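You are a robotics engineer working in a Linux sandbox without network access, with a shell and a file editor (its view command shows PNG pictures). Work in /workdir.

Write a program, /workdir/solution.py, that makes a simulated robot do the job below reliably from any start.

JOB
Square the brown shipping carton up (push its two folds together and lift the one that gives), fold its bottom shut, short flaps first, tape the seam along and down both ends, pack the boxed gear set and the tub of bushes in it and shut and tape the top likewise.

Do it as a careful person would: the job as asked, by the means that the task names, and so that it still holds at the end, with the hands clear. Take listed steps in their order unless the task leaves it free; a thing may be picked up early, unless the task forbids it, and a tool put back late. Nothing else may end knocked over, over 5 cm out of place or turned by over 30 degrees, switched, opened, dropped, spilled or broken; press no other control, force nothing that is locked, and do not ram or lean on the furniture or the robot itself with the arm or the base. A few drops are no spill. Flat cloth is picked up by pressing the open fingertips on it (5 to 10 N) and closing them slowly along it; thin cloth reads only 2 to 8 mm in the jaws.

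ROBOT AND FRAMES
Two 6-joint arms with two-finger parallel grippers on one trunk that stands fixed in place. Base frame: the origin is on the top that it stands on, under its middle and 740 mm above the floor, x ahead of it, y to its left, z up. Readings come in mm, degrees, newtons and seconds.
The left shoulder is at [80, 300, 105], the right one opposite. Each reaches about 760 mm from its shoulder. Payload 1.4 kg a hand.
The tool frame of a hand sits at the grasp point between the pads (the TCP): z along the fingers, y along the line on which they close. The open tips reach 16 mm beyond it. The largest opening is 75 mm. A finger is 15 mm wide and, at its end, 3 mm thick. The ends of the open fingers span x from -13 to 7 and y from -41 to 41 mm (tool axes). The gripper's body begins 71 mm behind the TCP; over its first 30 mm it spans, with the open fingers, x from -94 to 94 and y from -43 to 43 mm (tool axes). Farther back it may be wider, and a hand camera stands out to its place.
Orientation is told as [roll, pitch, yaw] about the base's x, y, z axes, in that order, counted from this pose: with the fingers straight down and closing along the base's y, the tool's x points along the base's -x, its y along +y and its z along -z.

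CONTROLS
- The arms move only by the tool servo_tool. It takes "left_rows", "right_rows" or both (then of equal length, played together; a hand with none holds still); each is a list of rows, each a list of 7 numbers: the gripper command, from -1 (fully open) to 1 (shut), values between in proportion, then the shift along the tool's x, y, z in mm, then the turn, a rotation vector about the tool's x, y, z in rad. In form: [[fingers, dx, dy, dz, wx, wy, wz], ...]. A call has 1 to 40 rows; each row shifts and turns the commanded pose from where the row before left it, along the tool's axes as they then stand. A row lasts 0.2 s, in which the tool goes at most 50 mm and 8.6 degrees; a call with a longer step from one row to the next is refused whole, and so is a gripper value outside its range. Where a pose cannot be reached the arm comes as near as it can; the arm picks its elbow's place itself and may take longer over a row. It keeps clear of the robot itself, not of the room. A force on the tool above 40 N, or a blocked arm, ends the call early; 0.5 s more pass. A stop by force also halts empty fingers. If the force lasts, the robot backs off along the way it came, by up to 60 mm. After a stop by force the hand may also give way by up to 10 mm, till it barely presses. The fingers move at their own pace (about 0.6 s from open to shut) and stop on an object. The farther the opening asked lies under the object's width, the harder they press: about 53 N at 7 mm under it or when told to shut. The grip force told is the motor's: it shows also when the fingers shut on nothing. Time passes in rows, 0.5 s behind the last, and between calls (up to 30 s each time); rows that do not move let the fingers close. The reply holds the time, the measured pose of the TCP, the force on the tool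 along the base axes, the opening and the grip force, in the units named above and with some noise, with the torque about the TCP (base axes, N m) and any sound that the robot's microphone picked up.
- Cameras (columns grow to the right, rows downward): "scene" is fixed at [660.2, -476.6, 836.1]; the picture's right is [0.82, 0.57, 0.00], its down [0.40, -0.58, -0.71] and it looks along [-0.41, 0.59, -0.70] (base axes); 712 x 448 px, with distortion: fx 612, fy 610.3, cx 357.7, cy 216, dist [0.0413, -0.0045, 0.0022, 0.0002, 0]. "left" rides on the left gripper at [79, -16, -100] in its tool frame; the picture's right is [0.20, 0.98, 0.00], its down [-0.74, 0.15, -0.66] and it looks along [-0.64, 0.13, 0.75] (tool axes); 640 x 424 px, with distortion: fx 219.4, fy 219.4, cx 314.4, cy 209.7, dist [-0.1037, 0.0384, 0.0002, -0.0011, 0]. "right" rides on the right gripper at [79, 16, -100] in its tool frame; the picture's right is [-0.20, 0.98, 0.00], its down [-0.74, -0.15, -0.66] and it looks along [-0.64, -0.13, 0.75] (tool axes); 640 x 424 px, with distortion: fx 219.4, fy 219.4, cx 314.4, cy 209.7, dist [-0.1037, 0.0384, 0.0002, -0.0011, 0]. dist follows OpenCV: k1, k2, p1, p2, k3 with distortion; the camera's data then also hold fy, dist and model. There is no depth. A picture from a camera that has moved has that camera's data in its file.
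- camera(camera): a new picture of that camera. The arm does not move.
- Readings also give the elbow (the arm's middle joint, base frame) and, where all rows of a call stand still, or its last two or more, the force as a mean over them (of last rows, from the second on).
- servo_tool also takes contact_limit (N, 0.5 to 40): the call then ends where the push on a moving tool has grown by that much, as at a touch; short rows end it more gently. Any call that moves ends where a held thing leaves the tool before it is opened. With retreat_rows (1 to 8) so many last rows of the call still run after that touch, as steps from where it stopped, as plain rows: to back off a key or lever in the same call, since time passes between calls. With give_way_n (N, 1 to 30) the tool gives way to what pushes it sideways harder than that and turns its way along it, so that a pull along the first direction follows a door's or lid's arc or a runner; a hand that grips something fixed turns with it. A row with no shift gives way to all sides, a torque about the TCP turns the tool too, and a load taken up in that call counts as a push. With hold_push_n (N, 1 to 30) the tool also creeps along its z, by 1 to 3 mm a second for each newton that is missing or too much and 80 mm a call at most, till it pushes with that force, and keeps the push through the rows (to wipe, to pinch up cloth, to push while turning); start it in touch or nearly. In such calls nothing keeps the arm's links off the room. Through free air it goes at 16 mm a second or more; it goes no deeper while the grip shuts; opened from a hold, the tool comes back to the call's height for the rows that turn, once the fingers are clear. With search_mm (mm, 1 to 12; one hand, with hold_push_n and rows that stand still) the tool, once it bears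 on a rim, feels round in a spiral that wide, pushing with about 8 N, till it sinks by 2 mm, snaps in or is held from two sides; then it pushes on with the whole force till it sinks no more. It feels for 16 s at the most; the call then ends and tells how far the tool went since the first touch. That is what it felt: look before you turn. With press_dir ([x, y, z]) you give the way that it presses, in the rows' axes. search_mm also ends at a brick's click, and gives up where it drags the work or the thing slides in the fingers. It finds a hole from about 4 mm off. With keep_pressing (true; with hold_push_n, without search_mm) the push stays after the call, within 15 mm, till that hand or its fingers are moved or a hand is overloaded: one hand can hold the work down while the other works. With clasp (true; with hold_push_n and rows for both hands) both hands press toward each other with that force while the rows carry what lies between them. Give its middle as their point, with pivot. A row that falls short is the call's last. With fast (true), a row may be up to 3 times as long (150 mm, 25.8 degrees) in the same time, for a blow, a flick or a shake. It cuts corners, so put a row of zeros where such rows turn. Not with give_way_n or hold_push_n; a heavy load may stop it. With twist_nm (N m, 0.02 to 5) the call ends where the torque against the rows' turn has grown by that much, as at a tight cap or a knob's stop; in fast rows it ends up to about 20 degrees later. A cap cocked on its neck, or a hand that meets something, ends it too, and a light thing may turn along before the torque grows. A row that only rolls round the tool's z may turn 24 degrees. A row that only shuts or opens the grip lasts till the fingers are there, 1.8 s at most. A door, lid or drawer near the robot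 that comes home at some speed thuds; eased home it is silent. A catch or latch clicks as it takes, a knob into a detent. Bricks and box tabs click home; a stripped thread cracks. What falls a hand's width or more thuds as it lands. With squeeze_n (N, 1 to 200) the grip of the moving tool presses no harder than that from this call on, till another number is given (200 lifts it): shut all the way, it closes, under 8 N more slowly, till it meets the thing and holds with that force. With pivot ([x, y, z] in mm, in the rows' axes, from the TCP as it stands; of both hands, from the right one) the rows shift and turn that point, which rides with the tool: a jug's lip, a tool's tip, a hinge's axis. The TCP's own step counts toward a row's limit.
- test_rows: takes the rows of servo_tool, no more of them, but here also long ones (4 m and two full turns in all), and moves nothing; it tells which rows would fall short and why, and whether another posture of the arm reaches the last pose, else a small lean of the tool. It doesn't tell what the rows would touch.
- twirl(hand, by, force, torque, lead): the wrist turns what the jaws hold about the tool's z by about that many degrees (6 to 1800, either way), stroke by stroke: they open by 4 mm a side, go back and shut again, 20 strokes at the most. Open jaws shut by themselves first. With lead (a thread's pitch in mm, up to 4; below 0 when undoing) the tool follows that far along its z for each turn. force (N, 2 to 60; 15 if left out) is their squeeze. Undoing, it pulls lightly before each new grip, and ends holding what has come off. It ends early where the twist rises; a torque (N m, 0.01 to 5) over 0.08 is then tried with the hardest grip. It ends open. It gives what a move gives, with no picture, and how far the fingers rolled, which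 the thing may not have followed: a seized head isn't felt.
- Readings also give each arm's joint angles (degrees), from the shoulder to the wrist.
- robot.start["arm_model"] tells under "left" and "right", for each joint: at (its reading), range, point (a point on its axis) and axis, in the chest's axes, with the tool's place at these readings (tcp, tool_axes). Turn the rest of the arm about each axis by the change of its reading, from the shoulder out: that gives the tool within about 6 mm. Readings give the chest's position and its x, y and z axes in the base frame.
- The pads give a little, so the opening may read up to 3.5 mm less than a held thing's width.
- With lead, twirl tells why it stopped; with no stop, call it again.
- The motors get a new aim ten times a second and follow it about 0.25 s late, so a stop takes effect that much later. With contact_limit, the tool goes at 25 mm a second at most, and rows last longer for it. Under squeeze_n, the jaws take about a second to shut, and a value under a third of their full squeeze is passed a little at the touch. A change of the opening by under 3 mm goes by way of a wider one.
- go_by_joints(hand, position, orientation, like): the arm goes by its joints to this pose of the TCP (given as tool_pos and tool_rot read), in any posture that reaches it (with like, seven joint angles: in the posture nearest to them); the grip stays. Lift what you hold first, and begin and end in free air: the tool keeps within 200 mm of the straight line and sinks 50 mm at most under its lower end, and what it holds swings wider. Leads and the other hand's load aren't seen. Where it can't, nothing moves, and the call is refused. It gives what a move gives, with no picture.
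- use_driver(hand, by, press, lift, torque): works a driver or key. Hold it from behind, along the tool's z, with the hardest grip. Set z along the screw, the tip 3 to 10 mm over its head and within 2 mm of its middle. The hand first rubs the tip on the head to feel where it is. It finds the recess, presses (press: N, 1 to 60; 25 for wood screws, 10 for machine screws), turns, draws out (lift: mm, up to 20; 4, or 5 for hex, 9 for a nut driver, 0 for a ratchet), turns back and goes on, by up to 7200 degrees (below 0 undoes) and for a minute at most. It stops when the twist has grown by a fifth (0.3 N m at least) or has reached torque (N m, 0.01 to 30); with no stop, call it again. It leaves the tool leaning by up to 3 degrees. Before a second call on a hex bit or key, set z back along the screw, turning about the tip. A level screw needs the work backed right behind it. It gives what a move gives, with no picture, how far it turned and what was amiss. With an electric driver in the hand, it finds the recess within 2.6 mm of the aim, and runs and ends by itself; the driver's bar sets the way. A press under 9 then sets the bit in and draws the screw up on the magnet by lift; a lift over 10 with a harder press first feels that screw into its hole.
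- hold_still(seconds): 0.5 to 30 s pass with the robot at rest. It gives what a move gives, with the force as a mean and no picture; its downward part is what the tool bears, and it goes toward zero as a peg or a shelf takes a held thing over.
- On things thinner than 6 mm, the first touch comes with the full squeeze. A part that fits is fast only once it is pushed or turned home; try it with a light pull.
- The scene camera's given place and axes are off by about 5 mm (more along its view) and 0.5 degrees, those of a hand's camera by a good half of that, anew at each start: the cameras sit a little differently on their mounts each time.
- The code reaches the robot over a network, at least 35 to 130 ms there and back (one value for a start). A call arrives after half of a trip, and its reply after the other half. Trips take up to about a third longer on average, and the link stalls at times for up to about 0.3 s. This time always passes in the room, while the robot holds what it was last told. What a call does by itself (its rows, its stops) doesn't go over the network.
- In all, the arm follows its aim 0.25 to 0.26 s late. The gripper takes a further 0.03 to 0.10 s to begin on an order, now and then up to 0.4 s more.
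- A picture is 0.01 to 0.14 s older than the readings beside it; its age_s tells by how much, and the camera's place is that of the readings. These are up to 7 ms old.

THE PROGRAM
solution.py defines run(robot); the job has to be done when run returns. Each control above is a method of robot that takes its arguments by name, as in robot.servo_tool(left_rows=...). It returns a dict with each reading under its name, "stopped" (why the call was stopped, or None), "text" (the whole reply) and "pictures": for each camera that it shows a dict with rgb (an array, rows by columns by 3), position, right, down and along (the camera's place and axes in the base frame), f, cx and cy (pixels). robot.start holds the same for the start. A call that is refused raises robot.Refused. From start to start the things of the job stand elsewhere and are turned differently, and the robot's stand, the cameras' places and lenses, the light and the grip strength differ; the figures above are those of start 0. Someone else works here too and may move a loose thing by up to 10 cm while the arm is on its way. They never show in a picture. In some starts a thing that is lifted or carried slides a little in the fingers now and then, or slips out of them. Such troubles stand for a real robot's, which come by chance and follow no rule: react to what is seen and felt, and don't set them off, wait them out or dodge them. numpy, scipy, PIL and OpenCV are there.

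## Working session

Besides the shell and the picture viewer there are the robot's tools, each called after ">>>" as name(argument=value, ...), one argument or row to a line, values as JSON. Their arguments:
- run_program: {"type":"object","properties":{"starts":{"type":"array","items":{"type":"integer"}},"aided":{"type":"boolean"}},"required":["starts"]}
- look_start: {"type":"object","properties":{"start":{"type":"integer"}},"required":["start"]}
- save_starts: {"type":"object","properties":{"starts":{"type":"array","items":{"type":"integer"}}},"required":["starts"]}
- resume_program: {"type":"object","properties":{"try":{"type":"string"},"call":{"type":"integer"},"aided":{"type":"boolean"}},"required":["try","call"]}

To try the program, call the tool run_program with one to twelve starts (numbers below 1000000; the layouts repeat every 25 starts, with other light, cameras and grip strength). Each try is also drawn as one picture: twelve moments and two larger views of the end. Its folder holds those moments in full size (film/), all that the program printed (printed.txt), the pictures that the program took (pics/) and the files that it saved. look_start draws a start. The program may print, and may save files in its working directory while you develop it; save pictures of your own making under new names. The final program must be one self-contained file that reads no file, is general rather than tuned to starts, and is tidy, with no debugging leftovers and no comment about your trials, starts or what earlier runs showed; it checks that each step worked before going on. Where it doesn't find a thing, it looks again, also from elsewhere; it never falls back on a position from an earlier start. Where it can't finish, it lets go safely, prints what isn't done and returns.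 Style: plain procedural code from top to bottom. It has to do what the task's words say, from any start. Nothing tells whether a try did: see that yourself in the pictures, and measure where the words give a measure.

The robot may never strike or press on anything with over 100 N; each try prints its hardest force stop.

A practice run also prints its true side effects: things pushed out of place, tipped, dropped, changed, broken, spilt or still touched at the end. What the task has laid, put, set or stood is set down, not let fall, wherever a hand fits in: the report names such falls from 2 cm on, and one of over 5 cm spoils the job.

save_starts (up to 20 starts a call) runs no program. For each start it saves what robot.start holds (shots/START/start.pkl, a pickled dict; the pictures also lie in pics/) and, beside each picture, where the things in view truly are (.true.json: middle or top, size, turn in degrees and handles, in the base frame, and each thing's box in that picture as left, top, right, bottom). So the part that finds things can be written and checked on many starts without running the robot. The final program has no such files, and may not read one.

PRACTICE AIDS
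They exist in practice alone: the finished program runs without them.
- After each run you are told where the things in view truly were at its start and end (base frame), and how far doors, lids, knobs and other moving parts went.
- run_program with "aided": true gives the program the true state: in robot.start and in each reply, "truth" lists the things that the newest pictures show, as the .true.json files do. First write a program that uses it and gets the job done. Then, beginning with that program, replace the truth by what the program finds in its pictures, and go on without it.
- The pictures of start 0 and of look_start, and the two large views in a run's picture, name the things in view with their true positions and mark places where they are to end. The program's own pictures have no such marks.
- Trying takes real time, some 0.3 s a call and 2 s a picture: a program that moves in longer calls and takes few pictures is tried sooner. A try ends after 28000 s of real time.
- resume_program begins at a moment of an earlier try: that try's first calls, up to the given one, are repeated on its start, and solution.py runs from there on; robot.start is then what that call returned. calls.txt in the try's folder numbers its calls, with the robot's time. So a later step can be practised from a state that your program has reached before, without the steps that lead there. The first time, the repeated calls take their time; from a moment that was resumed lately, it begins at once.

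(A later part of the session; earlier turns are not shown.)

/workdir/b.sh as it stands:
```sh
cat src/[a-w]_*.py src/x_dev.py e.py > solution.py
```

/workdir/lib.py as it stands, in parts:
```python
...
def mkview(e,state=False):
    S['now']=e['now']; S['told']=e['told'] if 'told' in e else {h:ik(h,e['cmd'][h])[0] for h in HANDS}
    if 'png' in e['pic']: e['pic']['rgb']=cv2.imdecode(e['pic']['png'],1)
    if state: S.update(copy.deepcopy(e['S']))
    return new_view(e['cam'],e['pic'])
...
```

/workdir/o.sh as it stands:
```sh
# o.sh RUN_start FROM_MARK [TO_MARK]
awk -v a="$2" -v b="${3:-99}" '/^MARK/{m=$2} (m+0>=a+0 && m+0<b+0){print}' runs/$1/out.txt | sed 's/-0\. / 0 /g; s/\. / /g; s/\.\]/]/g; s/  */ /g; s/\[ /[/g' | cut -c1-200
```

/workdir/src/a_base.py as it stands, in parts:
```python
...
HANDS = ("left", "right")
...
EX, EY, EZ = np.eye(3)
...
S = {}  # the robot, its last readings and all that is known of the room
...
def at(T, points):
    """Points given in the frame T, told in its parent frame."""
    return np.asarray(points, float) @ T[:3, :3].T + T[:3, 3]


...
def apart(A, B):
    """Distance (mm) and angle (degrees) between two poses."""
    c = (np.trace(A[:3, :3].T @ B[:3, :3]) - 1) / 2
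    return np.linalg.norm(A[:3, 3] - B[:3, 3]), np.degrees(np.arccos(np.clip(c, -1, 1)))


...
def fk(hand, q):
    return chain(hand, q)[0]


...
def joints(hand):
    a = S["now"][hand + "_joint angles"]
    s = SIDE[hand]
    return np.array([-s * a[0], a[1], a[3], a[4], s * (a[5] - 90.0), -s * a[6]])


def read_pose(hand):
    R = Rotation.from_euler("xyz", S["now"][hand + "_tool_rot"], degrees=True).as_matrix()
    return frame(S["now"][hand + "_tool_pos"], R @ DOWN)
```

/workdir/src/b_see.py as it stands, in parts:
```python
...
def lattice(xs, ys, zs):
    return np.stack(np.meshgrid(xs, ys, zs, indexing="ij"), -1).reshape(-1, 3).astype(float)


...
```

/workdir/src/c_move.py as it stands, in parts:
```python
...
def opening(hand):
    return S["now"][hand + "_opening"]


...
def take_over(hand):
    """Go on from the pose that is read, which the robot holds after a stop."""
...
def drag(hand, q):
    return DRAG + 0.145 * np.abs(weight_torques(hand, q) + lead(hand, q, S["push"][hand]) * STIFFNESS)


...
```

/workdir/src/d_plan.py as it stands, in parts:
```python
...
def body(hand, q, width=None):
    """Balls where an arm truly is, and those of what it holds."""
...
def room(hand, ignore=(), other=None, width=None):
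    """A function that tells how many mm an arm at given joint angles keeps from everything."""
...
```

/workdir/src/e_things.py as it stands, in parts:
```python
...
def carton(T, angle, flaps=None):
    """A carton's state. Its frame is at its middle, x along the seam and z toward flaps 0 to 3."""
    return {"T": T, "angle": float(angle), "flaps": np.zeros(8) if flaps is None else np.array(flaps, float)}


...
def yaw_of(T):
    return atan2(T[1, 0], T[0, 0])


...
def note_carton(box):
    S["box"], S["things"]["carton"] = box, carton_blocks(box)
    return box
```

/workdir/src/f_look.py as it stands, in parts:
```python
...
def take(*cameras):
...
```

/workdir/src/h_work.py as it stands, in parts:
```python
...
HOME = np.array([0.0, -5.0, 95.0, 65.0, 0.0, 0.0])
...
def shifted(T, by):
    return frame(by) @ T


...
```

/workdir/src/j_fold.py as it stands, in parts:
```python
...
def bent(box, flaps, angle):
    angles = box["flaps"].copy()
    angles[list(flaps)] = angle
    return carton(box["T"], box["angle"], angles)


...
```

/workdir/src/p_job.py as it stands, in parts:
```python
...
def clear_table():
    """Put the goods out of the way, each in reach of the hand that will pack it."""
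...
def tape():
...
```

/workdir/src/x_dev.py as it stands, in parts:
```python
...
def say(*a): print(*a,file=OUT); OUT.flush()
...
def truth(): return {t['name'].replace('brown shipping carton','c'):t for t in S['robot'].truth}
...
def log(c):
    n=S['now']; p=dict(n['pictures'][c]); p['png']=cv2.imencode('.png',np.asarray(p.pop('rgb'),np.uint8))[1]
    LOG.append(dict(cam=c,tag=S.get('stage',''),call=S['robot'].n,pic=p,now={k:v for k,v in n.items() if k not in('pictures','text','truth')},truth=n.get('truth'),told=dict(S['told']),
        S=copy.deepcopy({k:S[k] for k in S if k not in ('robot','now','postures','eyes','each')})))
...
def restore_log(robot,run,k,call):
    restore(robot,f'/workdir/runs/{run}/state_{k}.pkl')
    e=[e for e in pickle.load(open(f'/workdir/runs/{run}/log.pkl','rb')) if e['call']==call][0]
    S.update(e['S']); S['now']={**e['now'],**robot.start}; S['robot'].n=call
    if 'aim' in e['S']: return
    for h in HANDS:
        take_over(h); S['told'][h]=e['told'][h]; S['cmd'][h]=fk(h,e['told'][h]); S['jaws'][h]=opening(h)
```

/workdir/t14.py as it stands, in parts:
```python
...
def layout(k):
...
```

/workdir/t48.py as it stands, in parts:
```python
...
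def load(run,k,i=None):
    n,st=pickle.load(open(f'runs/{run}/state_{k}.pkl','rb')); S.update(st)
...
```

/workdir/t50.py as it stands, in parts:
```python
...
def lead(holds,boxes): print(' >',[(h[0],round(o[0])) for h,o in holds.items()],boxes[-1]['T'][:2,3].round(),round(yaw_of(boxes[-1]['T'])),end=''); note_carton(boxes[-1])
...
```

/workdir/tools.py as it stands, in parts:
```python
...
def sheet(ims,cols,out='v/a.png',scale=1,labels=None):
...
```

```bash
cd /workdir && cat t46.py; cat dry.sh; cat dry.py | cut -c1-220
```

```text
from lib import *
import lib
np.set_printoptions(precision=0)
for f in sorted(glob.glob('runs/08[79]_start*/state_1.pkl')):
    s=pickle.load(open(f,'rb'))[1]; T,h=s['table']; c=at(T,lattice([-h[0],h[0]],[-h[1],h[1]],0)); print(f[5:16],c.min(0)[:2],c.max(0)[:2],end=' | ')
L=pickle.load(open('runs/089_start30/log.pkl','rb')); e=L[196]; mkview(e,True); print()
goal=true_ik('right',shifted(spot(138.1,-84.3,129)@S['grip'],HOVER))[0]; print(S['aim']['right'],goal)
for i in range(6):
    way=route('right',S['aim']['right'],goal,room('right'),22)
    B=np.array([np.vstack(body('right',q)) for a,b in zip(way,way[1:]) for q in np.linspace(a,b,15)])
    print(len(way),(B[...,:3]+B[...,3:]).max((0,1)),(B[...,:3]-B[...,3:]).min((0,1)))
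for i in (196,198,206,230):
    print([(t['name'][:8],t['centre'],t['yaw']) for t in L[i]['truth'] if t['name'] in('red tape gun','carton leaflet')])
print(S['leaflet'][:2,3],yaw_of(S['leaflet']))
export OMP_NUM_THREADS=1 OPENBLAS_NUM_THREADS=1; (python3 dry.py "list($1)[::2]" $2 > v/o1.txt 2>&1 &  python3 dry.py "list($1)[1::2]" $2 > v/o2.txt 2>&1; wait); cat v/o1.txt v/o2.txt | sort -s -n -k1,1 | cut -c1-${3:-420}
# dry.py "layouts" seed : kinematic dry run of the whole job
from t14 import *
import traceback
np.set_printoptions(precision=0)
rng=np.random.default_rng(int(sys.argv[2]) if len(sys.argv)>2 else 0)
W={}
def caller():
    st=[f.name for f in traceback.extract_stack() if f.name not in ('send_','follow','through','straight','caller','flag','roll','<lambda>','jaws','settle')]
    return st[-1] if st[-1] not in ('travel','bend_flaps','leave_flaps','meet_flaps','clasp') else st[-2]+'.'+st[-1][:4]
def flag(kind,v,lim):
    if v<lim: k=(S['stage'],caller(),kind); W[k]=min(W.get(k,99),round(v))
def send_(told,**o):
    n=max(map(len,told.values()))
    for i in list(range(0,n,2))+[n-1]:
        q={h:(told[h][min(i,len(told[h])-1)] if h in told else S['told'][h]) for h in HANDS}
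        B={h:arm_balls(h,np.array(q[h]),S['jaws'][h]) for h in HANDS}
        flag('arms',ball_gap(B['left'],B['right']),3)
        for h in told:
            flag('own'+h[0],own_gap(B[h]),-2); b=body(h,np.array(q[h]))[0][:FIXED]
            flag('pole'+h[0],block_gaps(b,POLE).min(),2)
            for nm,t in S['things'].items():
                if nm!='carton' and caller() not in ('pick','release','set_down'): flag(nm[:4]+h[0],block_gaps(b,t).min(),0)
    for h in told: S['told'][h]=np.array(told[h][-1])
    S['heard']+='rip'
lib.send=send_; lib.joints=lambda h:S['aim'].get(h,HOME); lib.opening=lambda h:S['jaws'][h]; lib.wait=lambda s:0; lib.anchor=lambda h:0
lib.tool=lambda h:aim(h)
lib.take=lambda *c:[]; lib.holds_on=lambda h:True; lib.tape_seen=lambda *a:True; lib.evidence=lambda v,k,p:np.ones(len(p))
for n in 'say show tell judge onwalls gun'.split(): setattr(lib,n,lambda *a:0)
lib.find=lambda v,n,*a:S[n]@spot(*rng.normal(size=3)*[3,3,1.5*(n!='tub')])
def noisy(b,s=1): return varied(b,np.r_[rng.normal(size=4)*[4,4,1.5,1.5*(b['angle']>10)]*s,np.zeros(8)]),0.9
lib.fit_carton=lambda v,b,s:noisy(b); lib.fit_shut=lambda v,b:noisy(b,.5)
def see_(h,v): in_hand(h,'gun',shifted(S['first grip'],rng.normal(size=3)*[3,0,3])@frame(R=ry(rng.normal()*3))); return True
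lib.see_grip=see_
pw=lib.part_walls
def pw_(*a): pw(*a); return True
lib.part_walls=pw_
if __name__=='__main__':
  for k in eval(sys.argv[1]):
    layout(k); W.clear(); t=time.time(); msg=''
    for i,(name,step) in list(enumerate(STEPS))[1:]:
        S['stage']=i
        try: step()
        except Trouble as e: msg=f'FAIL {i} {e} '+'>'.join(f.name for f in traceback.extract_tb(sys.exc_info()[2])[1:]); break
    print(k,'t',round(time.time()-t),msg,' '.join(f'{s}:{c}:{n}={v}' for (s,c,n),v in W.items()),flush=True)
```

```bash
cd /workdir && for s in 30 37 48; do echo == $s; sh o.sh 089_start$s 4 | grep -a "MARK\|move\|EXC\|!\| F \|^grip" | cut -c1-110 | sed 's/^grip.*\] \([0-9.]*\) \[/grip \1 [/' | tr '\n' ';' | cut -c1-2600; echo; done; cat t14.py | cut -c1-200 | head -30
```

```text
== 30
MARK 4 call 242 t 552.4;move gun right [177 -110.6] -15 13;grip 0.27 [-59.9 -17.1 38.7] 22.9;grip 0.39 [-65.7 -17.8 26.8] 12.6; ! 290 ['stopped in row 11 (right hand): the held thing left the tool; the commanded pose is now the measured ;EXC Trouble('the robot stopped short (stopped in row 11 (right hand): the held thing left the tool; the comman;move gun right [177.8 -112.3] -14 13;grip 0.39 [-64.6 -17.2 44.3] 16.0;grip 0.44 [-67.7 -17.2 43.1] 15.6;grip 0.41 [-63.4 -17.5 41.1] 14.9;EXC Trouble('the gun does not stay in the fingers') attempt:2519 > tape:2458 > fetch:2267 > hand_to:2260 > pic;move gun right [155.8 -77.1] 139 20;grip 0.81 [-56.4 -17.2 27.8] -4.7;grip 0.75 [-56.5 -17.3 34.7] -4.8;grip 0.52 [-54.7 -18.1 30.4] -7.9;grip 0.23 [-54.4 -17.7 21.3] -3.0;grip 0.68 [-64.8 -17.7 20 ] -6.6;move gun right [180 -620] -150 23;grip 0.72 [-61 -17.5 23.3] -7.1;grip 0.4 [-59.9 -17.5 24.2] -6.0;grip 0.42 [-66.6 -16.4 45.5] 8.2;grip 0.3 [-66.1 -17.4 30.5] 16.3;grip 0.45 [-63.8 -17.4 24.7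] -1.6;grip 0.86 [-64.8 -16.4 32.2] -6.0;MARK 5 call 569 t 1062.0; ! 618 ['the right forearm leant on something, up to 11 N'];MARK 6 call 636 t 1222.2;MARK 7 call 667 t 1269.9;MARK 8 call 699 t 1319.3;MARK 9 call 756 t 1470.9;move gun right [138.1 -84.3] 129 16;grip 0.29 [-60.4 -17.2 38.3] 22.0;grip 0.38 [-62.8 -16.9 44.6] 19.2;grip 0.37 [-64.9 -17.9 24.6] 14.8;grip 0.45 [-62.7 -17.7 27.7] 9.6; ! 825 ['stopped in row 40 (right hand): the arm was blocked; the commanded pose is now the measured one'];EXC Trouble('the robot stopped short (stopped in row 40 (right hand): the arm was blocked; the commanded pose ; ! 826 ['stopped in row 3 (right hand): the arm was blocked; the commanded pose is now the measured one'];EXC Trouble('the robot stopped short (stopped in row 3 (right hand): the arm was blocked; the commanded pose i; ! 828 ['stopped in row 7 (right hand): the arm was blocked; the commanded pose is now the measured one'];EXC Trouble('the robot stopped short (stopped in row 7 (right hand): the arm was blocked; the commanded pose i; ! 830 ['heard: thud']; ! 831 ['stopped in row 3 (right hand): the held thing left the tool; the commanded pose is now the measured o;EXC Trouble('the robot stopped short (stopped in row 3 (right hand): the held thing left the tool; the command;move gun right [140.8 -83.6] 130 16;grip 0.45 [-59.2 -16.6 50.5] 0.7;grip 0.38 [-55.6 -16.9 38 ] 6.3;EXC NoWay('a pose is out of reach') attempt:2519 > tape:2458 > fetch:2267 > hand_to:2260 > pick:2159 > set_dow;move gun right [140.5 -83.4] 131 17;grip 0.75 [-58.2 -16.6 34.4] -6.2;grip 0.78 [-60.3 -16.5 36 ] 

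== 37
MARK 4 call 224 t 492.3;move gun right [230.1 -112.5] -2 17;grip 0.3 [-63.3 -17.3 19.1] 16.1;grip 0.35 [-61.1 -17 24.1] 12.0;grip 0.75 [-65.6 -16.9 23.5] -3.9;grip 0.63 [-56.5 -17.3 15.5] 0.5;grip 0.11 [-50 -16.8 25.2] 1.2;grip 0.55 [-57.6 -17.4 21.2] -3.2;grip 0.8 [-67.8 -17.3 25 ] -4.4;grip 0.26 [-64.7 -17 22.6] 16.6;MARK 5 call 366 t 740.2;MARK 6 call 420 t 860.4;MARK 7 call 449 t 906.3;MARK 8 call 490 t 966.8;MARK 9 call 564 t 1146.2;move gun right [231.8 -102.3] 0 20;grip 0.31 [-63.7 -17.1 22.8] 13.2;grip 0.38 [-60.8 -17.2 24.1] 13.2;grip 0.3 [-61.1 -17.2 24.7] 19.0;grip 0.32 [-64.7 -17 23.6] 13.0;EXC Trouble('the gun does not stay in the fingers') attempt:2519 > tape:2458 > fetch:2267 > hand_to:2260 > pic;move gun right [228.9 -106.4] -2 19;grip 0.25 [-43 -17.3 26.1] 13.7;grip 0.23 [-41.8 -17 23.8] 14.3;grip 0.26 [-40.6 -16.9 22.9] 13.2;grip 0.28 [-41.3 -16.5 27.3] 12.8;grip 0.81 [-65.9 -17.1 23.6] -4.0;grip 0.57 [-58.1 -17.3 20 ] -4.2;grip 0.33 [-61.2 -16.4 18.7] -2.6;grip 0.67 [-57 -17.3 18.4] -4.6;grip 0.75 [-65.9 -16.3 22.7] -3.5;grip 0.24 [-63.4 -16.7 27.4] 19.1;MARK 10 call 825 t 1520.9;

== 48
MARK 4 call 231 t 498.8;move gun right [177 -116.9] -179 16;grip 0.5 [-60.8 -17.2 31.6] -7.3;grip 0.81 [-60.3 -17.4 26.3] -4.1;grip 0.16 [-51.1 -17 48.3] -5.5;grip 0.17 [-51.5 -17 44.4] -5.3;grip 0.06 [-47.8 -16.8 39 ] -6.7;grip 0.21 [-54.1 -16.7 33.2] -9.5;EXC Trouble('the gun does not stay in the fingers') attempt:2519 > tape:2458 > fetch:2268 > pick:2161;EXC NoWay('there is no free place for the gun') attempt:2519 > tape:2458 > fetch:2267 > hand_to:2263;EXC NoWay('there is no free place for the gun') attempt:2519 > tape:2458 > fetch:2267 > hand_to:2263;

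from lib import *
import lib,json,sys,os
def layout(k):
    fs=[f for j in range(k,200,25) for f in glob.glob(f'runs/0[89]?_start{j}/state_1.pkl')]
    begin(Fake(k))
    if fs:
        S.update(pickle.load(open(sorted(fs)[-1],'rb'))[1]); S.setdefault("gun's place",S['gun']); return
    T={}
    for c in ('scene','left','right'):
        for t in json.load(open(f'shots/{k}/pics/000_{c}.true.json'))['things']: T[t['name']]=t
    for d in glob.glob(f'runs/0[67][0-7]_start{k}/log.pkl'):
        for e in pickle.load(open(d,'rb'))[:26]:
            for t in e['truth'] or []: T.setdefault(t['name'],t)
    t=T['brown shipping carton inside']; B=t['yaw']<0
    m=spot(*t['top'][:2],t['yaw'])@spot(75,43,0); note_carton(flat_at(m))
    for n,tn,d in (('gear set','boxed gear set',None),('tub','tub of bushes',None),('gun','red tape gun',spot(200,-480,10) if B else spot(130,520,-170)),('leaflet','carton leaflet',spot(-165,220,90)))
        note(n,spot(*T[tn]['centre'][:2],T[tn]['yaw']*(n!='tub')) if tn in T else d if d is not None else spot(150,-200,0))
    e=({14:350,21:350,17:300}).get(k,400)
    S['table']=(spot(300,-60 if k==22 else -170,0),np.array([350,600])) if B else (spot(e-350,220,0),np.array([350,600]))
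    for h in HANDS: S['aim'][h]=HOME
    S["gun's place"]=S['gun']; draw_postures()
if __name__=='__main__':
    def pick_(h,n,w): g,e=best_grip(h,n,S[n],w); in_hand(h,n,g); print(' e',round(e),end='')
    def put_(h,p): n=S['holds'][h]; empty(h); note(n,p)
    lib.pick=pick_; lib.put=put_; lib.say=lambda *a:print(' |',*a[1:],end='')
    np.set_printoptions(precision=0)
    for k in eval(sys.argv[1]):
        m=layout(k); t=time.time(); print(k,end='')
        try:
            clear_table()
```

```bash
cd /workdir && grep -a "^82[4-6]" runs/089_start30/calls.txt | cut -c1-400; ls runs/089_start30/ runs/089_start30/film; cat > t52.py <<'E'
from lib import *
L=pickle.load(open('runs/089_start30/log.pkl','rb'))
np.set_printoptions(precision=0)
for i in range(195,202):
    e=L[i]; mkview(e,True); print(i,e['call'],e['cam'],joints('right'),np.array(e['now']['right_tool_pos']),[(t['name'][:8],t['centre']) for t in e['truth'] if t['name'] in('red tape gun',)])
print({k:len(v) for k,v in S['things'].items()}); 
for k in S['things']:
    if k not in('carton','gun'): print(k,[(T[:3,3],h) for T,h in S['things'][k]][:3])
E
python3 t52.py
```

```text
824 1551.9 s camera
825 1566.7 s servo_tool
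826 1568.4 s servo_tool
runs/089_start30/:
calls.txt
film
film.png
log.pkl
out.txt
pics
printed.txt
solution.py
state_1.pkl
state_2.pkl
state_3.pkl
state_4.pkl
state_5.pkl
state_6.pkl
state_7.pkl
state_8.pkl
state_9.pkl

runs/089_start30/film:
00_0s.png
01_583s.png
02_741s.png
03_1000s.png
04_1232s.png
05_1425s.png
06_1513s.png
07_1552s.png
08_1651s.png
09_1707s.png
10_1729s.png
11_1762s.png
195 823 right [-51.  12.  99.  65.  -3. -57.] [ 228. -576.   91.] [('red tape', [290.0, -531.0, 83.0])]
196 824 scene [-51.  12.  99.  65.  -3. -57.] [ 228. -576.   91.] [('red tape', [289.0, -531.0, 83.0])]
197 838 right [-50.  12.  99.  65.  -4. -56.] [ 225. -573.   93.] [('red tape', [392.0, -612.0, 29.0])]
198 839 scene [-50.  12.  99.  65.  -4. -56.] [ 225. -573.   93.] [('red tape', [392.0, -612.0, 29.0])]
199 841 right [-45.  42.  54.  77.  -4. -96.] [ 358. -680.  104.] [('red tape', [392.0, -612.0, 29.0])]
200 842 scene [-45.  42.  54.  77.  -4. -96.] [ 358. -680.  104.] [('red tape', [392.0, -612.0, 29.0])]
201 849 right [-44.  42.  53.  76.  -5. -99.] [ 370. -683.  108.] [('red tape', [392.0, -608.0, 91.0])]
{'carton': 12, 'leaflet': 2, 'wall': 1}
leaflet [(array([ 408., -186.,  130.]), array([210.,   5., 150.])), (array([ 457., -188.,   50.]), array([210.,  68.,  50.]))]
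wall [(array([ 796., -172.,  750.]), array([ 174., 2000.,  750.]))]
```

```bash
cd /workdir && python3 - <<'E'
import cv2,numpy as np,pickle
a=[cv2.imread(f'runs/089_start30/film/{n}.png') for n in ('07_1552s','08_1651s')]
print(a[0].shape); cv2.imwrite('v/a.png',np.hstack([cv2.resize(x,None,fx=700/x.shape[1],fy=700/x.shape[1]) for x in a]))
L=pickle.load(open('runs/089_start30/log.pkl','rb')); print(L[196]['pic']['position'])
E
```

```text
(400, 640, 3)
[-207.5  411.9  870.2]
```

View /workdir/v/a.png

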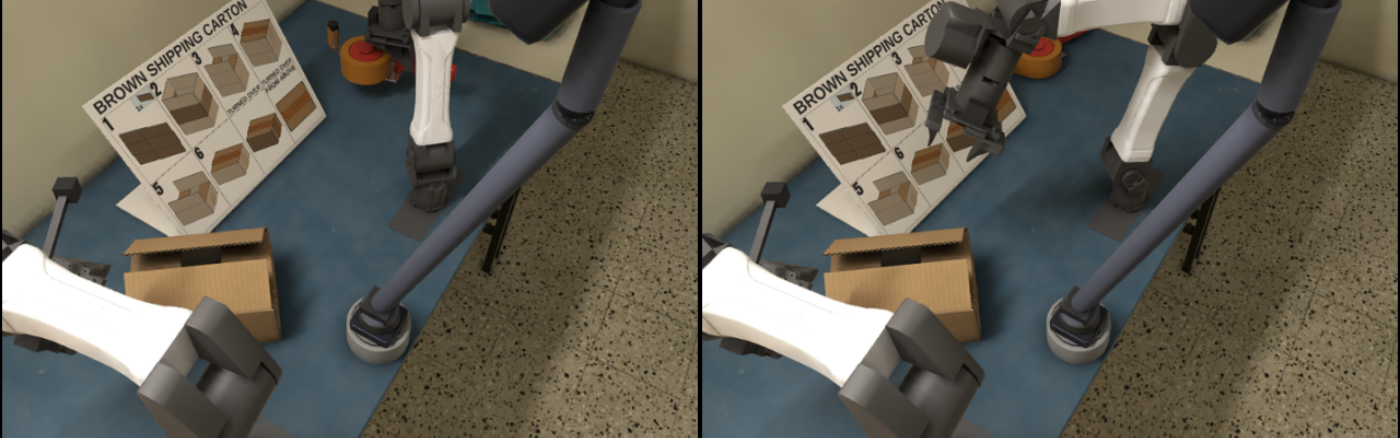

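```bash
cd /workdir && cat > t53.py <<'E'
from lib import *
L=pickle.load(open('runs/089_start30/log.pkl','rb'))
ims=[];labs=[]
c=[(np.array(e['pic']['along'])@[0.3,-1,1.5],i) for i,e in enumerate(L) if e['cam']=='right']
I=[i for _,i in sorted(c)[::-1][:12:4]]+[196]
for i in I:
    v=mkview(L[i],True); ims.append(cv2.resize(v['rgb'],(640,420))); labs.append(str(i))
sheet(ims,2,labels=labs)
names={}
for e in L:
    for t in e['truth']:
        if 'carton' not in t['name']: names[t['name']]=(t['centre'],t.get('size'))
print(names); T,h=S['table']; print(at(T,lattice([-h[0],h[0]],[-h[1],h[1]],0)))
E
python3 t53.py; grep -n "def find_table" -A48 src/g_find.py | cut -d- -f2- | cut -c1-190; grep -n '"wall"' src/*.py | cut -c1-220
```

```text
{'boxed gear set': ([297.0, 107.0, 25.0], [104.0, 54.0, 36.0]), 'red tape gun': ([459.0, -611.0, 87.0], [307.0, 125.0, 58.0]), 'blue motor lead': ([149.0, 520.0, 3.0], None), 'blue plug': ([25.0, 494.0, 7.0], [15.0, 13.0, 37.0]), 'tub of bushes': ([229.0, 35.0, 26.0], [55.0, 55.0, 38.0]), 'folded teal t-shirt': ([148.0, -988.0, 10.0], [215.0, 244.0, 21.0])}
[[ -88.3 -743.5    0. ]
 [ -60.1  440.2    0. ]
 [ 608.1 -760.1    0. ]
 [ 636.3  423.6    0. ]]
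src/g_find.py:162:        S["things"]["wall"] = [block(top, [back, -2000, 0], [2 * back, 2000, 1500])]
```

View /workdir/v/a.png

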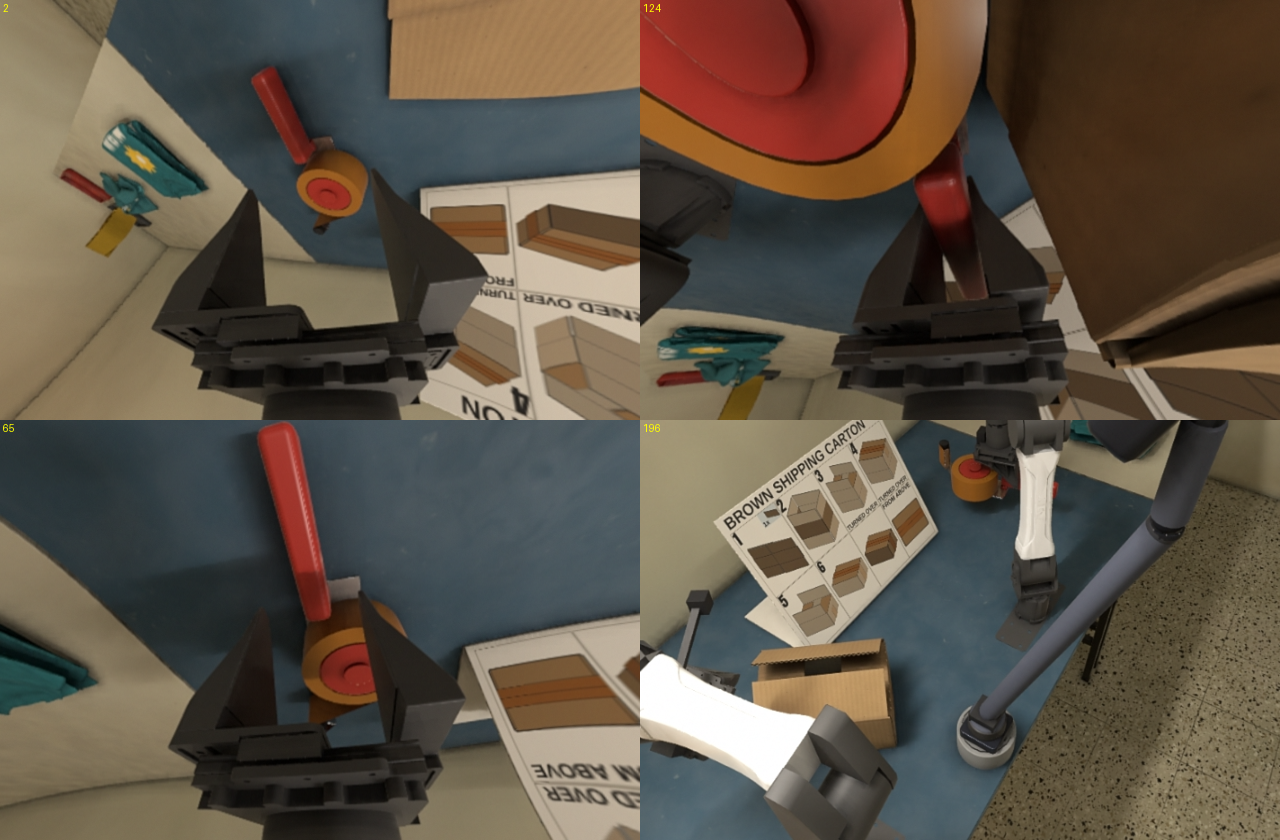

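```bash
cd /workdir && sed -n 150,166p src/g_find.py; cat > e.py <<'E'
def trial(robot):
    restore_log(robot,'089_start30',9,824)
    take_over('right'); say(joints('right'),S['now']['right_tool_pos'],S['now']['right_tool_rot'],S['now']['right_ft_force'],opening('right'))
    take('scene','right'); say(truth().get('red tape gun'))
    b,h=body('right',joints('right')); say(h.round()); say(room('right')(joints('right')))
E
sh b.sh
```

```text
    blue = evidence(views, "table", lattice(xs, ys, 0)).reshape(len(xs), len(ys)) > 0.2
    cells = np.argwhere(cv2.morphologyEx(blue.astype(np.uint8), cv2.MORPH_OPEN, np.ones((7, 7))))
    middle, size, yaw = cv2.minAreaRect(np.column_stack([xs[cells[:, 0]], ys[cells[:, 1]]]).astype(np.float32))
    top = spot(*middle, wrap(4 * yaw) / 4)
    half = np.abs(rz(yaw - yaw_of(top))[:2, :2] @ size) / 2 + 4
    S["table"] = (top, half)
    leaflet = locate(views, LOOKS["leaflet"], middle, half, np.arange(0, 360, 4), 8.0)
    leaflet = locate(views, LOOKS["leaflet"], leaflet[:2, 3], (16, 16), yaw_of(leaflet) + np.arange(-4, 4.5), 3.0)
    say('table', top[:2, 3], half, 'leaflet', leaflet[:2, 3], round(yaw_of(leaflet)), match(views, LOOKS["leaflet"], leaflet).round(2))  #D
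    if match(views, LOOKS["leaflet"], leaflet) > 0.2:
        note("leaflet", leaflet)
        back = np.sign(leaflet[0, 1]) * half[0]
        S["things"]["wall"] = [block(top, [back, -2000, 0], [2 * back, 2000, 1500])]


def inside_table(points):
    """How far each point lies within the table's edge."""
```

>>> resume_program(
  try="089_start30",
  call=825,
  aided=true,
)

```text
start 30: the program ran to its end; ended at 1567 s after 2 calls; force stops 0; side effects: order gun is still touched; order gun does not stay where it was left; picture: runs/093_start30/film.png
truly, at the start (base frame, mm): brown shipping carton middle [153.0, -117.0, 2.0], turned -109.0 degrees; boxed gear set middle [87.0, 91.0, 18.0], turned 99.0 degrees; brown shipping carton inside top [114.0, -103.0, 79.0], turned -109.0 degrees; tub of bushes middle [185.0, 147.0, 19.0], turned 144.0 degrees; brown shipping carton back top flap middle [187.0, -286.0, 11.0], turned to 0.0 degrees (shut 90.0, open 0.0); carton leaflet middle [447.0, -184.0, 133.0], turned -92.0 degrees; brown shipping carton front top flap middle [235.0, -144.0, 2.0], turned to 0.0 degrees (shut 90.0, open 0.0); brown shipping carton left top flap middle [241.0, -115.0, 8.0], turned to 0.0 degrees (shut 90.0, open 0.0); brown shipping carton back wall middle [105.0, -259.0, 11.0], turned to 178.0 degrees (shut 90.0, open 0.0); red tape gun middle [254.0, -521.0, 29.0], turned -8.0 degrees; brown shipping carton left wall middle [163.0, -88.0, 8.0], turned to 2.0 degrees (shut 90.0, open 0.0); brown shipping carton back bottom flap middle [24.0, -231.0, 11.0], turned to 0.0 degrees (shut 90.0, open 0.0); brown shipping carton front bottom flap middle [72.0, -89.0, 2.0], turned to 0.0 degrees (shut 90.0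, open 0.0); brown shipping carton left bottom flap middle [85.0, -62.0, 8.0], turned to 0.0 degrees (shut 90.0, open 0.0); blue motor lead middle [149.0, 520.0, 3.0]
truly, at the end (base frame, mm): brown shipping carton middle [311.0, 37.0, 50.0], turned -142.0 degrees; red tape gun middle [309.0, 23.0, 413.0], turned 98.0 degrees; brown shipping carton back top flap middle [230.0, 130.0, 122.0], turned to 51.3 degrees (shut 90.0, open 0.0); brown shipping carton left top flap middle [317.0, 136.0, 95.0], turned to 88.7 degrees (shut 90.0, open 0.0); brown shipping carton front top flap middle [293.0, 61.0, 121.0], turned to 53.1 degrees (shut 90.0, open 0.0); brown shipping carton back wall middle [212.0, 154.0, 50.0], turned to 92.5 degrees (shut 90.0, open 0.0); brown shipping carton right top flap middle [207.0, 54.0, 95.0], turned to 88.7 degrees (shut 90.0, open 0.0); brown shipping carton right wall middle [177.0, 29.0, 50.0], turned to 87.5 degrees (shut 90.0, open 0.0); carton leaflet middle [453.0, -188.0, 133.0], turned -92.0 degrees; blue motor lead middle [149.0, 520.0, 3.0]
truly, parts that move: brown shipping carton back top flap turns from 90 (shut) to 0 (open) degrees: 0 at the start, 0 to 87.4 on the way, 51.3 at the end; brown shipping carton front top flap turns from 90 (shut) to 0 (open) degrees: 0 at the start, -1.4 to 90.3 on the way, 53.1 at the end; brown shipping carton left top flap turns from 90 (shut) to 0 (open) degrees: 0 at the start, 0 to 129.1 on the way, 88.7 at the end; brown shipping carton back wall turns from 90 (shut) to 0 (open) degrees: 178 at the start, 45 to 178 on the way, 92.5 at the end; brown shipping carton left wall turns from 90 (shut) to 0 (open) degrees: 2 at the start, 2 to 135 on the way, 87.5 at the end; brown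 shipping carton back bottom flap turns from 90 (shut) to 0 (open) degrees: 0 at the start, -1.5 to 90.4 on the way, 90 at the end; brown shipping carton front bottom flap turns from 90 (shut) to 0 (open) degrees: 0 at the start, -1.5 to 90.4 on the way, 90 at the end; brown shipping carton left bottom flap turns from 90 (shut) to 0 (open) degrees: 0 at the start, 0 to 150.3 on the way, 89.7 at the end
```

```bash
cd /workdir && sh o.sh 093_start30 0 | tr '\n' ' '; python3 - <<'E'
from lib import *
L=pickle.load(open('runs/093_start30/log.pkl','rb'))
sheet([cv2.resize(mkview(e,True)['rgb'],(640,420)) for e in L],2)
E
```

```text
[45.8 -15.9 88 30.2 12.6 -14.7] [311.8, -5.1, 398.9] [-44.4, -73.1, 104.3] [0.2, 0.1, -1.7] 21.7 {'name': 'red tape gun', 'centre': [309.0, 23.0, 413.0], 'size': [307.0, 125.0, 58.0], 'yaw': 98.0, 'tilt': 74, 'foot_top_z': [248.0, 578.0], 'handles': [[328.0, -17.0, 329.0]]} [[322 40 566 14]  [309 19 572 14]  [305 45 535 16]  [290 20 542 16]  [291 29 513 30]  [274 29 477 37]  [255 33 448 37]  [278 13 430 37]  [298 10 459 37]  [310 3 401 25]  [310 -36 324 20]  [313 -45 296 20]] 127.924416663838 real 3 cpu 1 MB 195 
```

View /workdir/v/a.png

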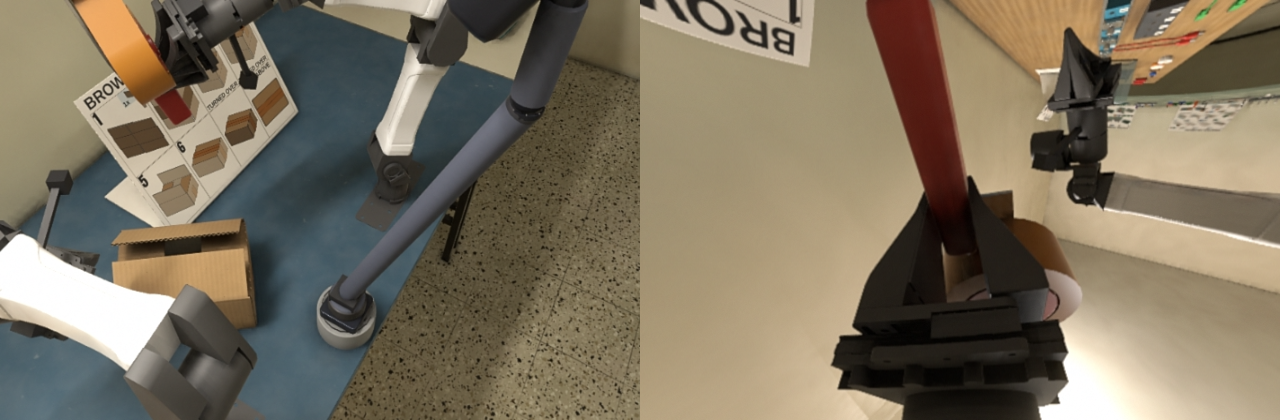

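```bash
cd /workdir && cat > t54.py <<'E'
from lib import *
L=pickle.load(open('runs/089_start30/log.pkl','rb')); mkview(L[196],True)
q=np.array([45.8,-15.9,88,30.2,12.6,-14.7])
for qq in (q,S['aim']['right']):
    l=lead('right',qq,np.zeros(6)); d=drag('right',qq); print(l,d,np.array(apart(fk('right',qq),fk('right',qq+l))),np.array(apart(fk('right',qq),fk('right',qq+l+d*np.sign(l)))))
# largest lags seen at rest
out=[]
for f in sorted(glob.glob('runs/089_start*/log.pkl')):
    for e in pickle.load(open(f,'rb')):
        S['now']=e['now']
        for h in HANDS: out.append((*apart(e['S']['cmd'][h],read_pose(h)),f[5:16],e['call'],h))
print([(round(a),round(b,1),c,d) for a,b,c,d,_ in sorted(out,reverse=True)[:6]]); print([(round(a),round(b,1),c,d) for a,b,c,d,_ in sorted(out,key=lambda o:-o[1])[:6]])
E
python3 t54.py; grep -al "blocked" runs/0[5-9]*/out.txt; cat src/k_tape.py
```

```text
[ 0.  -1.3 -1.6 -5.7  0.3  0.5] [0.3 0.5 0.8 0.9 0.9 0.8] [42.9  8.4] [55.7 10.5]
[ 0.  -1.2 -1.  -0.5  0.6  0.1] [0.3 1.  0.8 0.9 0.9 0.8] [12.7  2.8] [23.6  5.7]
[(80, np.float64(13.8), '089_start38', 615), (80, np.float64(13.8), '089_start38', 614), (79, np.float64(13.9), '089_start34', 527), (79, np.float64(13.9), '089_start34', 526), (78, np.float64(13.5), '089_start42', 549), (78, np.float64(13.5), '089_start42', 548)]
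[(76, np.float64(14.9), '089_start32', 529), (76, np.float64(14.9), '089_start32', 530), (79, np.float64(13.9), '089_start34', 526), (79, np.float64(13.9), '089_start34', 527), (80, np.float64(13.8), '089_start38', 614), (80, np.float64(13.8), '089_start38', 615)]
runs/089_start30/out.txt


# ---------------------------------------------------------------- taping

GUN_WEIGHT, GUN_MIDDLE = 4.5, np.array([15.0, -3.0, 29.0])
END = LONG / 2 + CARD
TAIL = 53.0  # how far the roller goes down each end
PRESS, PULL, HOLD = 6.3, 1.8, 13.0  # newtons on the roller, to unwind the tape, and under the hand that holds the carton


def seam_frame(box):
    """A frame on the shut side that is up, with x along the seam and away from the robot."""
    T = box["T"]
    yaw = wrap(2 * yaw_of(T)) / 2
    return spot(T[0, 3], T[1, 3], yaw, T[2, 3] + HIGH / 2 + CARD)


def rolling(seam, along, up, forward):
    """The tool's pose with the roller's axle at a place of the seam's frame and the gun leaning forward."""
    R = ry(forward) @ np.column_stack([-EZ, -EX, EY])
    return seam @ frame([along, 0, up], R) @ frame(-ROLLER) @ S["grip"]


def holding(seam, along, up, skew, tilt):
    """The right hand with a fingertip on either side of the seam."""
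    return touching(at(seam, [along, 0, up]), lean(yaw_of(seam) + skew, tilt, 180), -EZ)


def hold_flaps():
    """Press both long flaps flat with the open fingers of the right hand near the seam's far end, and see where that leaves the carton."""
    seam, flaps = seam_frame(S["box"]), loose_flaps(S["box"])
    use_fingertips({"right": 75.0})
    travel("right", holding(seam, 65, 65, 46, 49), margin=10)
    settle("right", within=2.5)
    straight({"right": holding(seam, 67, 6, 47, 40)}, 8, {"right": -2 * EZ})
    straight({"right": holding(seam, 68, -2, 48, 40)}, 5, {"right": -9 * EZ})
    box, share = fit_shut(shaded(take("scene", "right"), gun_blocks()), bent(S["box"], flaps, 90))
    judge(box, share)  #D
    far, angle = apart(box["T"], S["box"]["T"])
    if share > 0.45 and (far > 22 or angle > 9):
        raise Trouble("the carton has slid away under the hand")
    note_carton(bent(box if share > 0.45 else S["box"], flaps, 90))


def lift_holder():
    """Lift the right hand straight up, since flaps that no tape holds spring after it."""
    straight({"right": aim("right")}, pushes={"right": NO_PUSH}, least=2)
    straight({"right": reaching("right", shifted(aim("right"), 65 * EZ))}, 9)
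    travel("right", HOME, margin=14)


def gun_blocks():
    return [block(tool("left") @ inv(S["grip"]), [-154, -63, 0], [154, 63, 58])]


def bring_gun():
    """Hang the gun before the carton's near end, by way of the air over the carton."""
    seam = seam_frame(S["box"])
    make_room("left", rolling(seam, -END, 100, 8))
    travel("left", rolling(seam, -40, 105, 12), margin=25, pace=0.7)
    straight({"left": rolling(seam, -END - ROLLER_RADIUS - 28, 100, 8)}, 14)
    straight({"left": rolling(seam, -END - ROLLER_RADIUS - 24, -TAIL, 4)}, 16)


def measure_grip():
    """See with the other hand's camera how the gun hangs in the fingers, and where the carton stands."""
    G = tool("left") @ inv(S["grip"])
    watch("right", np.vstack([at(G, GUN_BALLS[:, :3]), carton_points(S["box"])[::9]]), 35, 130)
    check_hold("left")
    views = take("scene", "right")
    if not see_grip("left", views + take("left")):
        raise Trouble("the gun has slid in the fingers")
    box, share = fit_carton(shaded(views, gun_blocks()), S["box"], 110)
    judge(box, share)  #D
    if share > 0.55 and apart(box["T"], S["box"]["T"])[0] > 20:
        raise Trouble("the carton has been moved")


def roll(along, up, forward, push, step=4.0, least=1, hold=None):
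    """Take the roller to a place of the seam's frame with a push (along, up); gives what is heard on the way."""
    seam = S["seam"]
    goals, pushes = {"left": rolling(seam @ frame(-S["drift"] * EY), along, up, forward)}, {"left": seam[:3, [0, 2]] @ push}
    if hold is not None:
        goals["right"], pushes["right"] = aim("right"), seam[:3, [0, 2]] @ hold
    before, way = len(S["heard"]), np.linalg.norm(roller()[[0, 2]] - [along, up])
    straight(goals, step, pushes, least)
    S["drift"] = np.clip(S["drift"] + np.interp(way, [6, 30], [0.15, 0.7]) * roller()[1], -10, 10)
    say('roll', round(along), up, forward, roller().round(0), felt_push("left"), S["heard"][before:])  #D
    return S["heard"][before:]


def roller():
    return at(inv(S["seam"]), tip("left"))


def tape_near_end():
    """Stick the tape's end to the near wall and roll it up and over the edge; False if no tape comes off."""
    r, wall = ROLLER_RADIUS, -END - ROLLER_RADIUS
    for aside in (0, 9, -18, 27, -36):
        S["seam"] = S["seam"] @ frame(aside * EY)
        roll(wall - 16, -TAIL, 3, (0, 0), 6)
        settle("left", within=2.5)
        S["drift"] = 0.0
        roll(wall, -TAIL, 3, (0.7, 0))
        roll(wall, -TAIL, 3, (PRESS, 0), least=4, hold=(-0.4 * PRESS, -HOLD))
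        S["seam"] = S["seam"] @ frame((roller()[0] - wall - 4) * EX)
        if "rip" in roll(wall + 2, -9, 3, (PRESS, PULL / 2), 5):
            break
        roll(wall - 16, -12, 3, (0, 0), least=4, hold=(0, -9))
    else:
        return False
    S["heard"] = S["heard"].rpartition("rip")[2]
    tell()  #D
    roll(wall + 2, 3, 3, (1, 0.5), least=3, hold=(0, -9))
    for up in (11, 16, 21):
        roll(wall + 2, r + up, 3, (0.4, 0))
        if roller()[2] > r + 2:
            break
    for ahead in (15, 20, 25, 30):
        roll(ahead - END, r + up - 4, 3, (0.4, 0))
        if roller()[0] > 10 - END:
            break
    roll(ahead - END, r, 3, (0.4, -PRESS), least=5)
    return "snap" not in S["heard"]


def roll_top(stops):
    """Roll along the top to these places in turn; False if the tape tears or does not come off."""
    for along in stops:
        forward, was = np.interp(along, [-90, 0, 60, 94], [3, 25, 40, 48]), roller()[0]
        for aside in (0, 9, -18, 27):
            if aside:
                S["seam"] = S["seam"] @ frame(aside * EY)
                roll(along, ROLLER_RADIUS + 8, forward, (0, 0), least=3)
                roll(was, ROLLER_RADIUS + 8, forward, (0, 0), 6)
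                roll(was, ROLLER_RADIUS, forward, (0, -PRESS - 1), least=4)
            if "rip" in roll(along, ROLLER_RADIUS, forward, (PULL, -PRESS - 1), 5):
                break
        else:
            return False
        if "snap" in S["heard"]:
            return False
    return True


def tape_along():
    """Roll the tape along the seam, and set the right hand on it behind the gun; False if that fails."""
    seam = seam_frame(S["box"])
    if not roll_top((-55, -17, 22, 60)):
        return False
    mates = [np.vstack(body("left", S["aim"]["left"]))] * 2
    choice = easiest("right", [(s, t) for s in (45, 30, 60) for t in (35, 45, 25)],
                     lambda c: [holding(seam, -55, up, *c) for up in (25, 0)], [None] * 2, 75.0, mates)
    travel("right", holding(seam, -55, 25, *choice), margin=14)
    straight({"right": holding(seam, -55, -2, *choice)}, 6)
    straight({"right": aim("right")}, pushes={"right": -HOLD * EZ}, least=3)
    roll(END - 15, ROLLER_RADIUS, 48, (PULL, -PRESS), 5)
    return True


def tape_far_end():
    """Roll the tape over the far edge and down the wall, and tip the blade into it; False if it ends too high."""
    r, wall = ROLLER_RADIUS, END + ROLLER_RADIUS
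    roll(END - 1, r, 48, (PULL, -PRESS), 3)
    # The gun catches on the edge unless the roller goes round it well clear of the wall.
    for out in (15, 20, 26, 32):
        if roller()[0] < wall + 8 and roller()[2] > -14:
            roll(wall + out - 3, 6, 51, (PULL, 0), least=3)
        roll(wall + out, -5 - out, 52, (0.5, 0), least=3)
        if roller()[2] < -15:
            roll(wall, -5 - out, 52, (-0.7, -0.5))
            roll(wall, -5 - out, 52, (-PRESS, -0.7), least=4, hold=(0.4 * PRESS, -HOLD))
            before = S["heard"]
            heard = roll(wall, -TAIL - 2, 52, (-PRESS, -PULL), least=2)
            if roller()[2] < 15 - TAIL:
                break
    else:
        raise Trouble("the roller does not get down the far end")
    whole = "rip" in heard.partition("snap")[0] and "snap" not in before
    tell()  #D
    for forward in (42, 35, 28, 20):
        if "snap" in roll(wall, -TAIL, forward, (-PRESS, -0.7), 6):
            break
    roll(wall + 8, -TAIL, forward, (0, 0), least=4, hold=(0, -6))
    roll(wall + 25, 20 - TAIL, 45, (0, 0), 8)
    return whole


def tape_seam():
    """Lay one strip up the near end, along the seam and down the far end; True if it is whole."""
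    S.update(heard="", seam=seam_frame(S["box"]), drift=0.0)
    whole = tape_near_end()
    lift_holder()
    if whole and tape_along():
        whole = tape_far_end()
        lift_holder()
        return whole
    roll(roller()[0], 80, np.interp(roller()[0], [-80, 60], [8, 40]), (0, 0), 10)
    return False


def tape_seen(views, face, places, least):
    """Whether a face looks more orange at these places of its x axis than on both sides of them."""
    points = at(face, lattice(places, [-54, -5, 5, 54], 0)).reshape(-1, 4, 3)
    most = np.full(len(points), np.nan)
    for view in views:
        orange = sample(colours(view), project(view, points))[..., 0]
        steps = orange[:, 1:3].min(1) - np.maximum(orange[:, [0, 3]].max(1), S["tint"][view["camera"]][0] + 0.8)
        most = np.fmax(most, np.where(seen(view, points).all(1), steps, np.nan))
    say('tape', (most * 100).round())  #D
    return (most > least).sum() > 0.85 * max(np.isfinite(most).sum(), 0.6 * len(most))


def is_taped(shut, whole):
    """Look at the tape along the seam, and at its far end unless that was heard and felt to be whole."""
    for hand in HANDS:
        watch(hand, carton_points(shut)[::3], 45, 130)
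    views = take("scene", *HANDS)
    shut = fit_shut(views, shut)[0]
    judge(shut, 0)  #D
    if not tape_seen(views, seam_frame(shut), np.arange(-96, 97, 12), 0.2):
        return False
    end = seam_frame(note_carton(shut)) @ frame(END * EX, ry(90))
    if whole and not S.get('far'):
        return True
    watch("left", at(end, border(25, 54, 0) + 25 * EX), 20, front=end[:3, 2])
    return tape_seen(take("left"), end, np.arange(18, 39, 4), 0.11)
```

```bash
cd /workdir && cat > t54.py <<'E'
from lib import *
out=[]
for f in sorted(glob.glob('runs/08[79]_start*/log.pkl')):
    for e in pickle.load(open(f,'rb')):
        S['now']=e['now']
        for h in HANDS:
            if e['cam']=='scene': out.append((*apart(e['S']['cmd'][h],read_pose(h)),np.linalg.norm(e['now'][h+'_ft_force']),e['S']['holds'][h]=='gun',np.abs(e['told'][h]-joints(h)).max()))
o=np.array(out); o=o[np.argsort(-o[:,0])]
print(o[o[:,3]==1][:10].T); print(o[o[:,3]==0][:40:4].T)
E
python3 t54.py
```

```text
[[37.1 36.9 36.5 35.6 34.  33.1 32.8 32.  31.8 31.7]
 [ 4.9  5.   4.5  5.2  4.4  4.7  3.7  8.3  7.8  1.6]
 [ 7.2  6.7  7.1  7.3  7.3  6.7  7.2  3.6  3.2  8.5]
 [ 1.   1.   1.   1.   1.   1.   1.   1.   1.   1. ]
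 [ 3.2  3.1  3.3  3.   2.8  3.6  3.3  6.1  5.8  4. ]]
[[79.9 76.4 75.  72.3 68.4 66.5 50.9 49.  31.5 20.6]
 [13.8 13.5 13.2 13.1 12.4 11.4 10.3 10.   7.6  2.4]
 [15.3 15.8 12.1 16.5 11.2 15.7  9.5 10.   1.2 10.1]
 [ 0.   0.   0.   0.   0.   0.   0.   0.   0.   0. ]
 [ 5.5  5.8  5.4  5.2  5.5  4.5  5.2  5.2  6.1  3.3]]
```

```bash
cd /workdir && cat > t55.py <<'E'
import sys
from dry import *
rt=lib.route
def sag(h,q): return apart(fk(h,q),fk(h,q+lead(h,q,np.zeros(6))))[0]
def route_(h,a,b,gap,m):
    t=time.time()
    try: w=rt(h,a,b,gap,m)
    except NoWay: print(f' {h[0]}:NOWAY',end=''); raise
    if S['holds'][h]=='gun':
        Q=[q for a,b in zip(w,w[1:]) for q in np.linspace(a,b,8)]
        print(f" {h[0]}:n{len(w)},L{np.abs(np.diff(w,axis=0)).max(1).sum():.0f},s{max(sag(h,q) for q in Q):.0f},z{max(body(h,q)[1][:,2].max() for q in Q):.0f},t{time.time()-t:.0f}",end='')
    return w
lib.route=route_; lib.say=lambda *a: a[0]=='move' and a[1]=='gun' and print(' |',a[3],a[4],a[5],end='')
for k in eval(sys.argv[1]):
    layout(k); S['stage']=0; clear_table(); print(k,S['gun'][:2,3],round(yaw_of(S['gun'])),end='')
    note_carton(bent(bent(carton(shifted(S['station'],123*EZ),90),(0,1),88),(2,3),52))
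    for h in HANDS: S['aim'][h]=HOME
    try: tape()
    except Trouble as e: print(' FAIL',e,end='')
    print(flush=True)
E
export OMP_NUM_THREADS=1 OPENBLAS_NUM_THREADS=1; python3 t55.py "[4,5,6,12]" > v/o1.txt & python3 t55.py "[15,22,23,24]" > v/o2.txt; wait; cat v/o1.txt v/o2.txt
```

```text
4 [ 239. -456.] 14 | [217. -95.] -173 17 r:n11,L107,s13,z161,t0 l:n8,L79,s44,z570,t0 l:n12,L168,s56,z608,t0 r:n6,L107,s13,z129,t0
5 [ 232. -523.] -8 | [ 178. -111.] -15 12 r:n9,L179,s43,z476,t0 l:n8,L129,s46,z585,t0 l:n8,L221,s57,z772,t0 r:n11,L164,s42,z466,t1
6 [ 245. -465.] 13 | [ 217. -109.] -163 15 r:n9,L139,s16,z332,t0 l:n9,L83,s42,z570,t0 l:n11,L142,s43,z514,t0 r:n8,L148,s43,z543,t0
12 [ 174. -465.] -2 | [ 233. -107.] -1 18 r:n6,L121,s44,z677,t0 l:n9,L121,s43,z569,t0 l:n11,L186,s49,z502,t1 r:n9,L132,s31,z343,t1
15 [ 135. -520.] 18 | [ 242. -119.] -148 19 r:n8,L142,s18,z255,t0 l:n7,L76,s44,z570,t1 l:n7,L126,s45,z417,t0 r:n9,L162,s25,z278,t0
22 [ 297. -374.] 0 | [191. -99.] -9 24 r:n2,L81,s8,z121,t0 l:n7,L113,s44,z661,t1 l:n8,L227,s35,z460,t1 r:n2,L82,s10,z112,t0
23 [ 168. -532.] 22 | [ 178. -124.] -173 15 r:n8,L127,s12,z177,t1 l:n7,L71,s45,z567,t0 l:n12,L161,s35,z535,t0 r:n8,L129,s15,z213,t1
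24 [ 180. -513.] 28 | [203. -99.] -179 18 r:n10,L155,s28,z347,t0 l:n9,L88,s44,z562,t0 l:n8,L132,s50,z470,t1 r:n7,L126,s12,z283,t0
```

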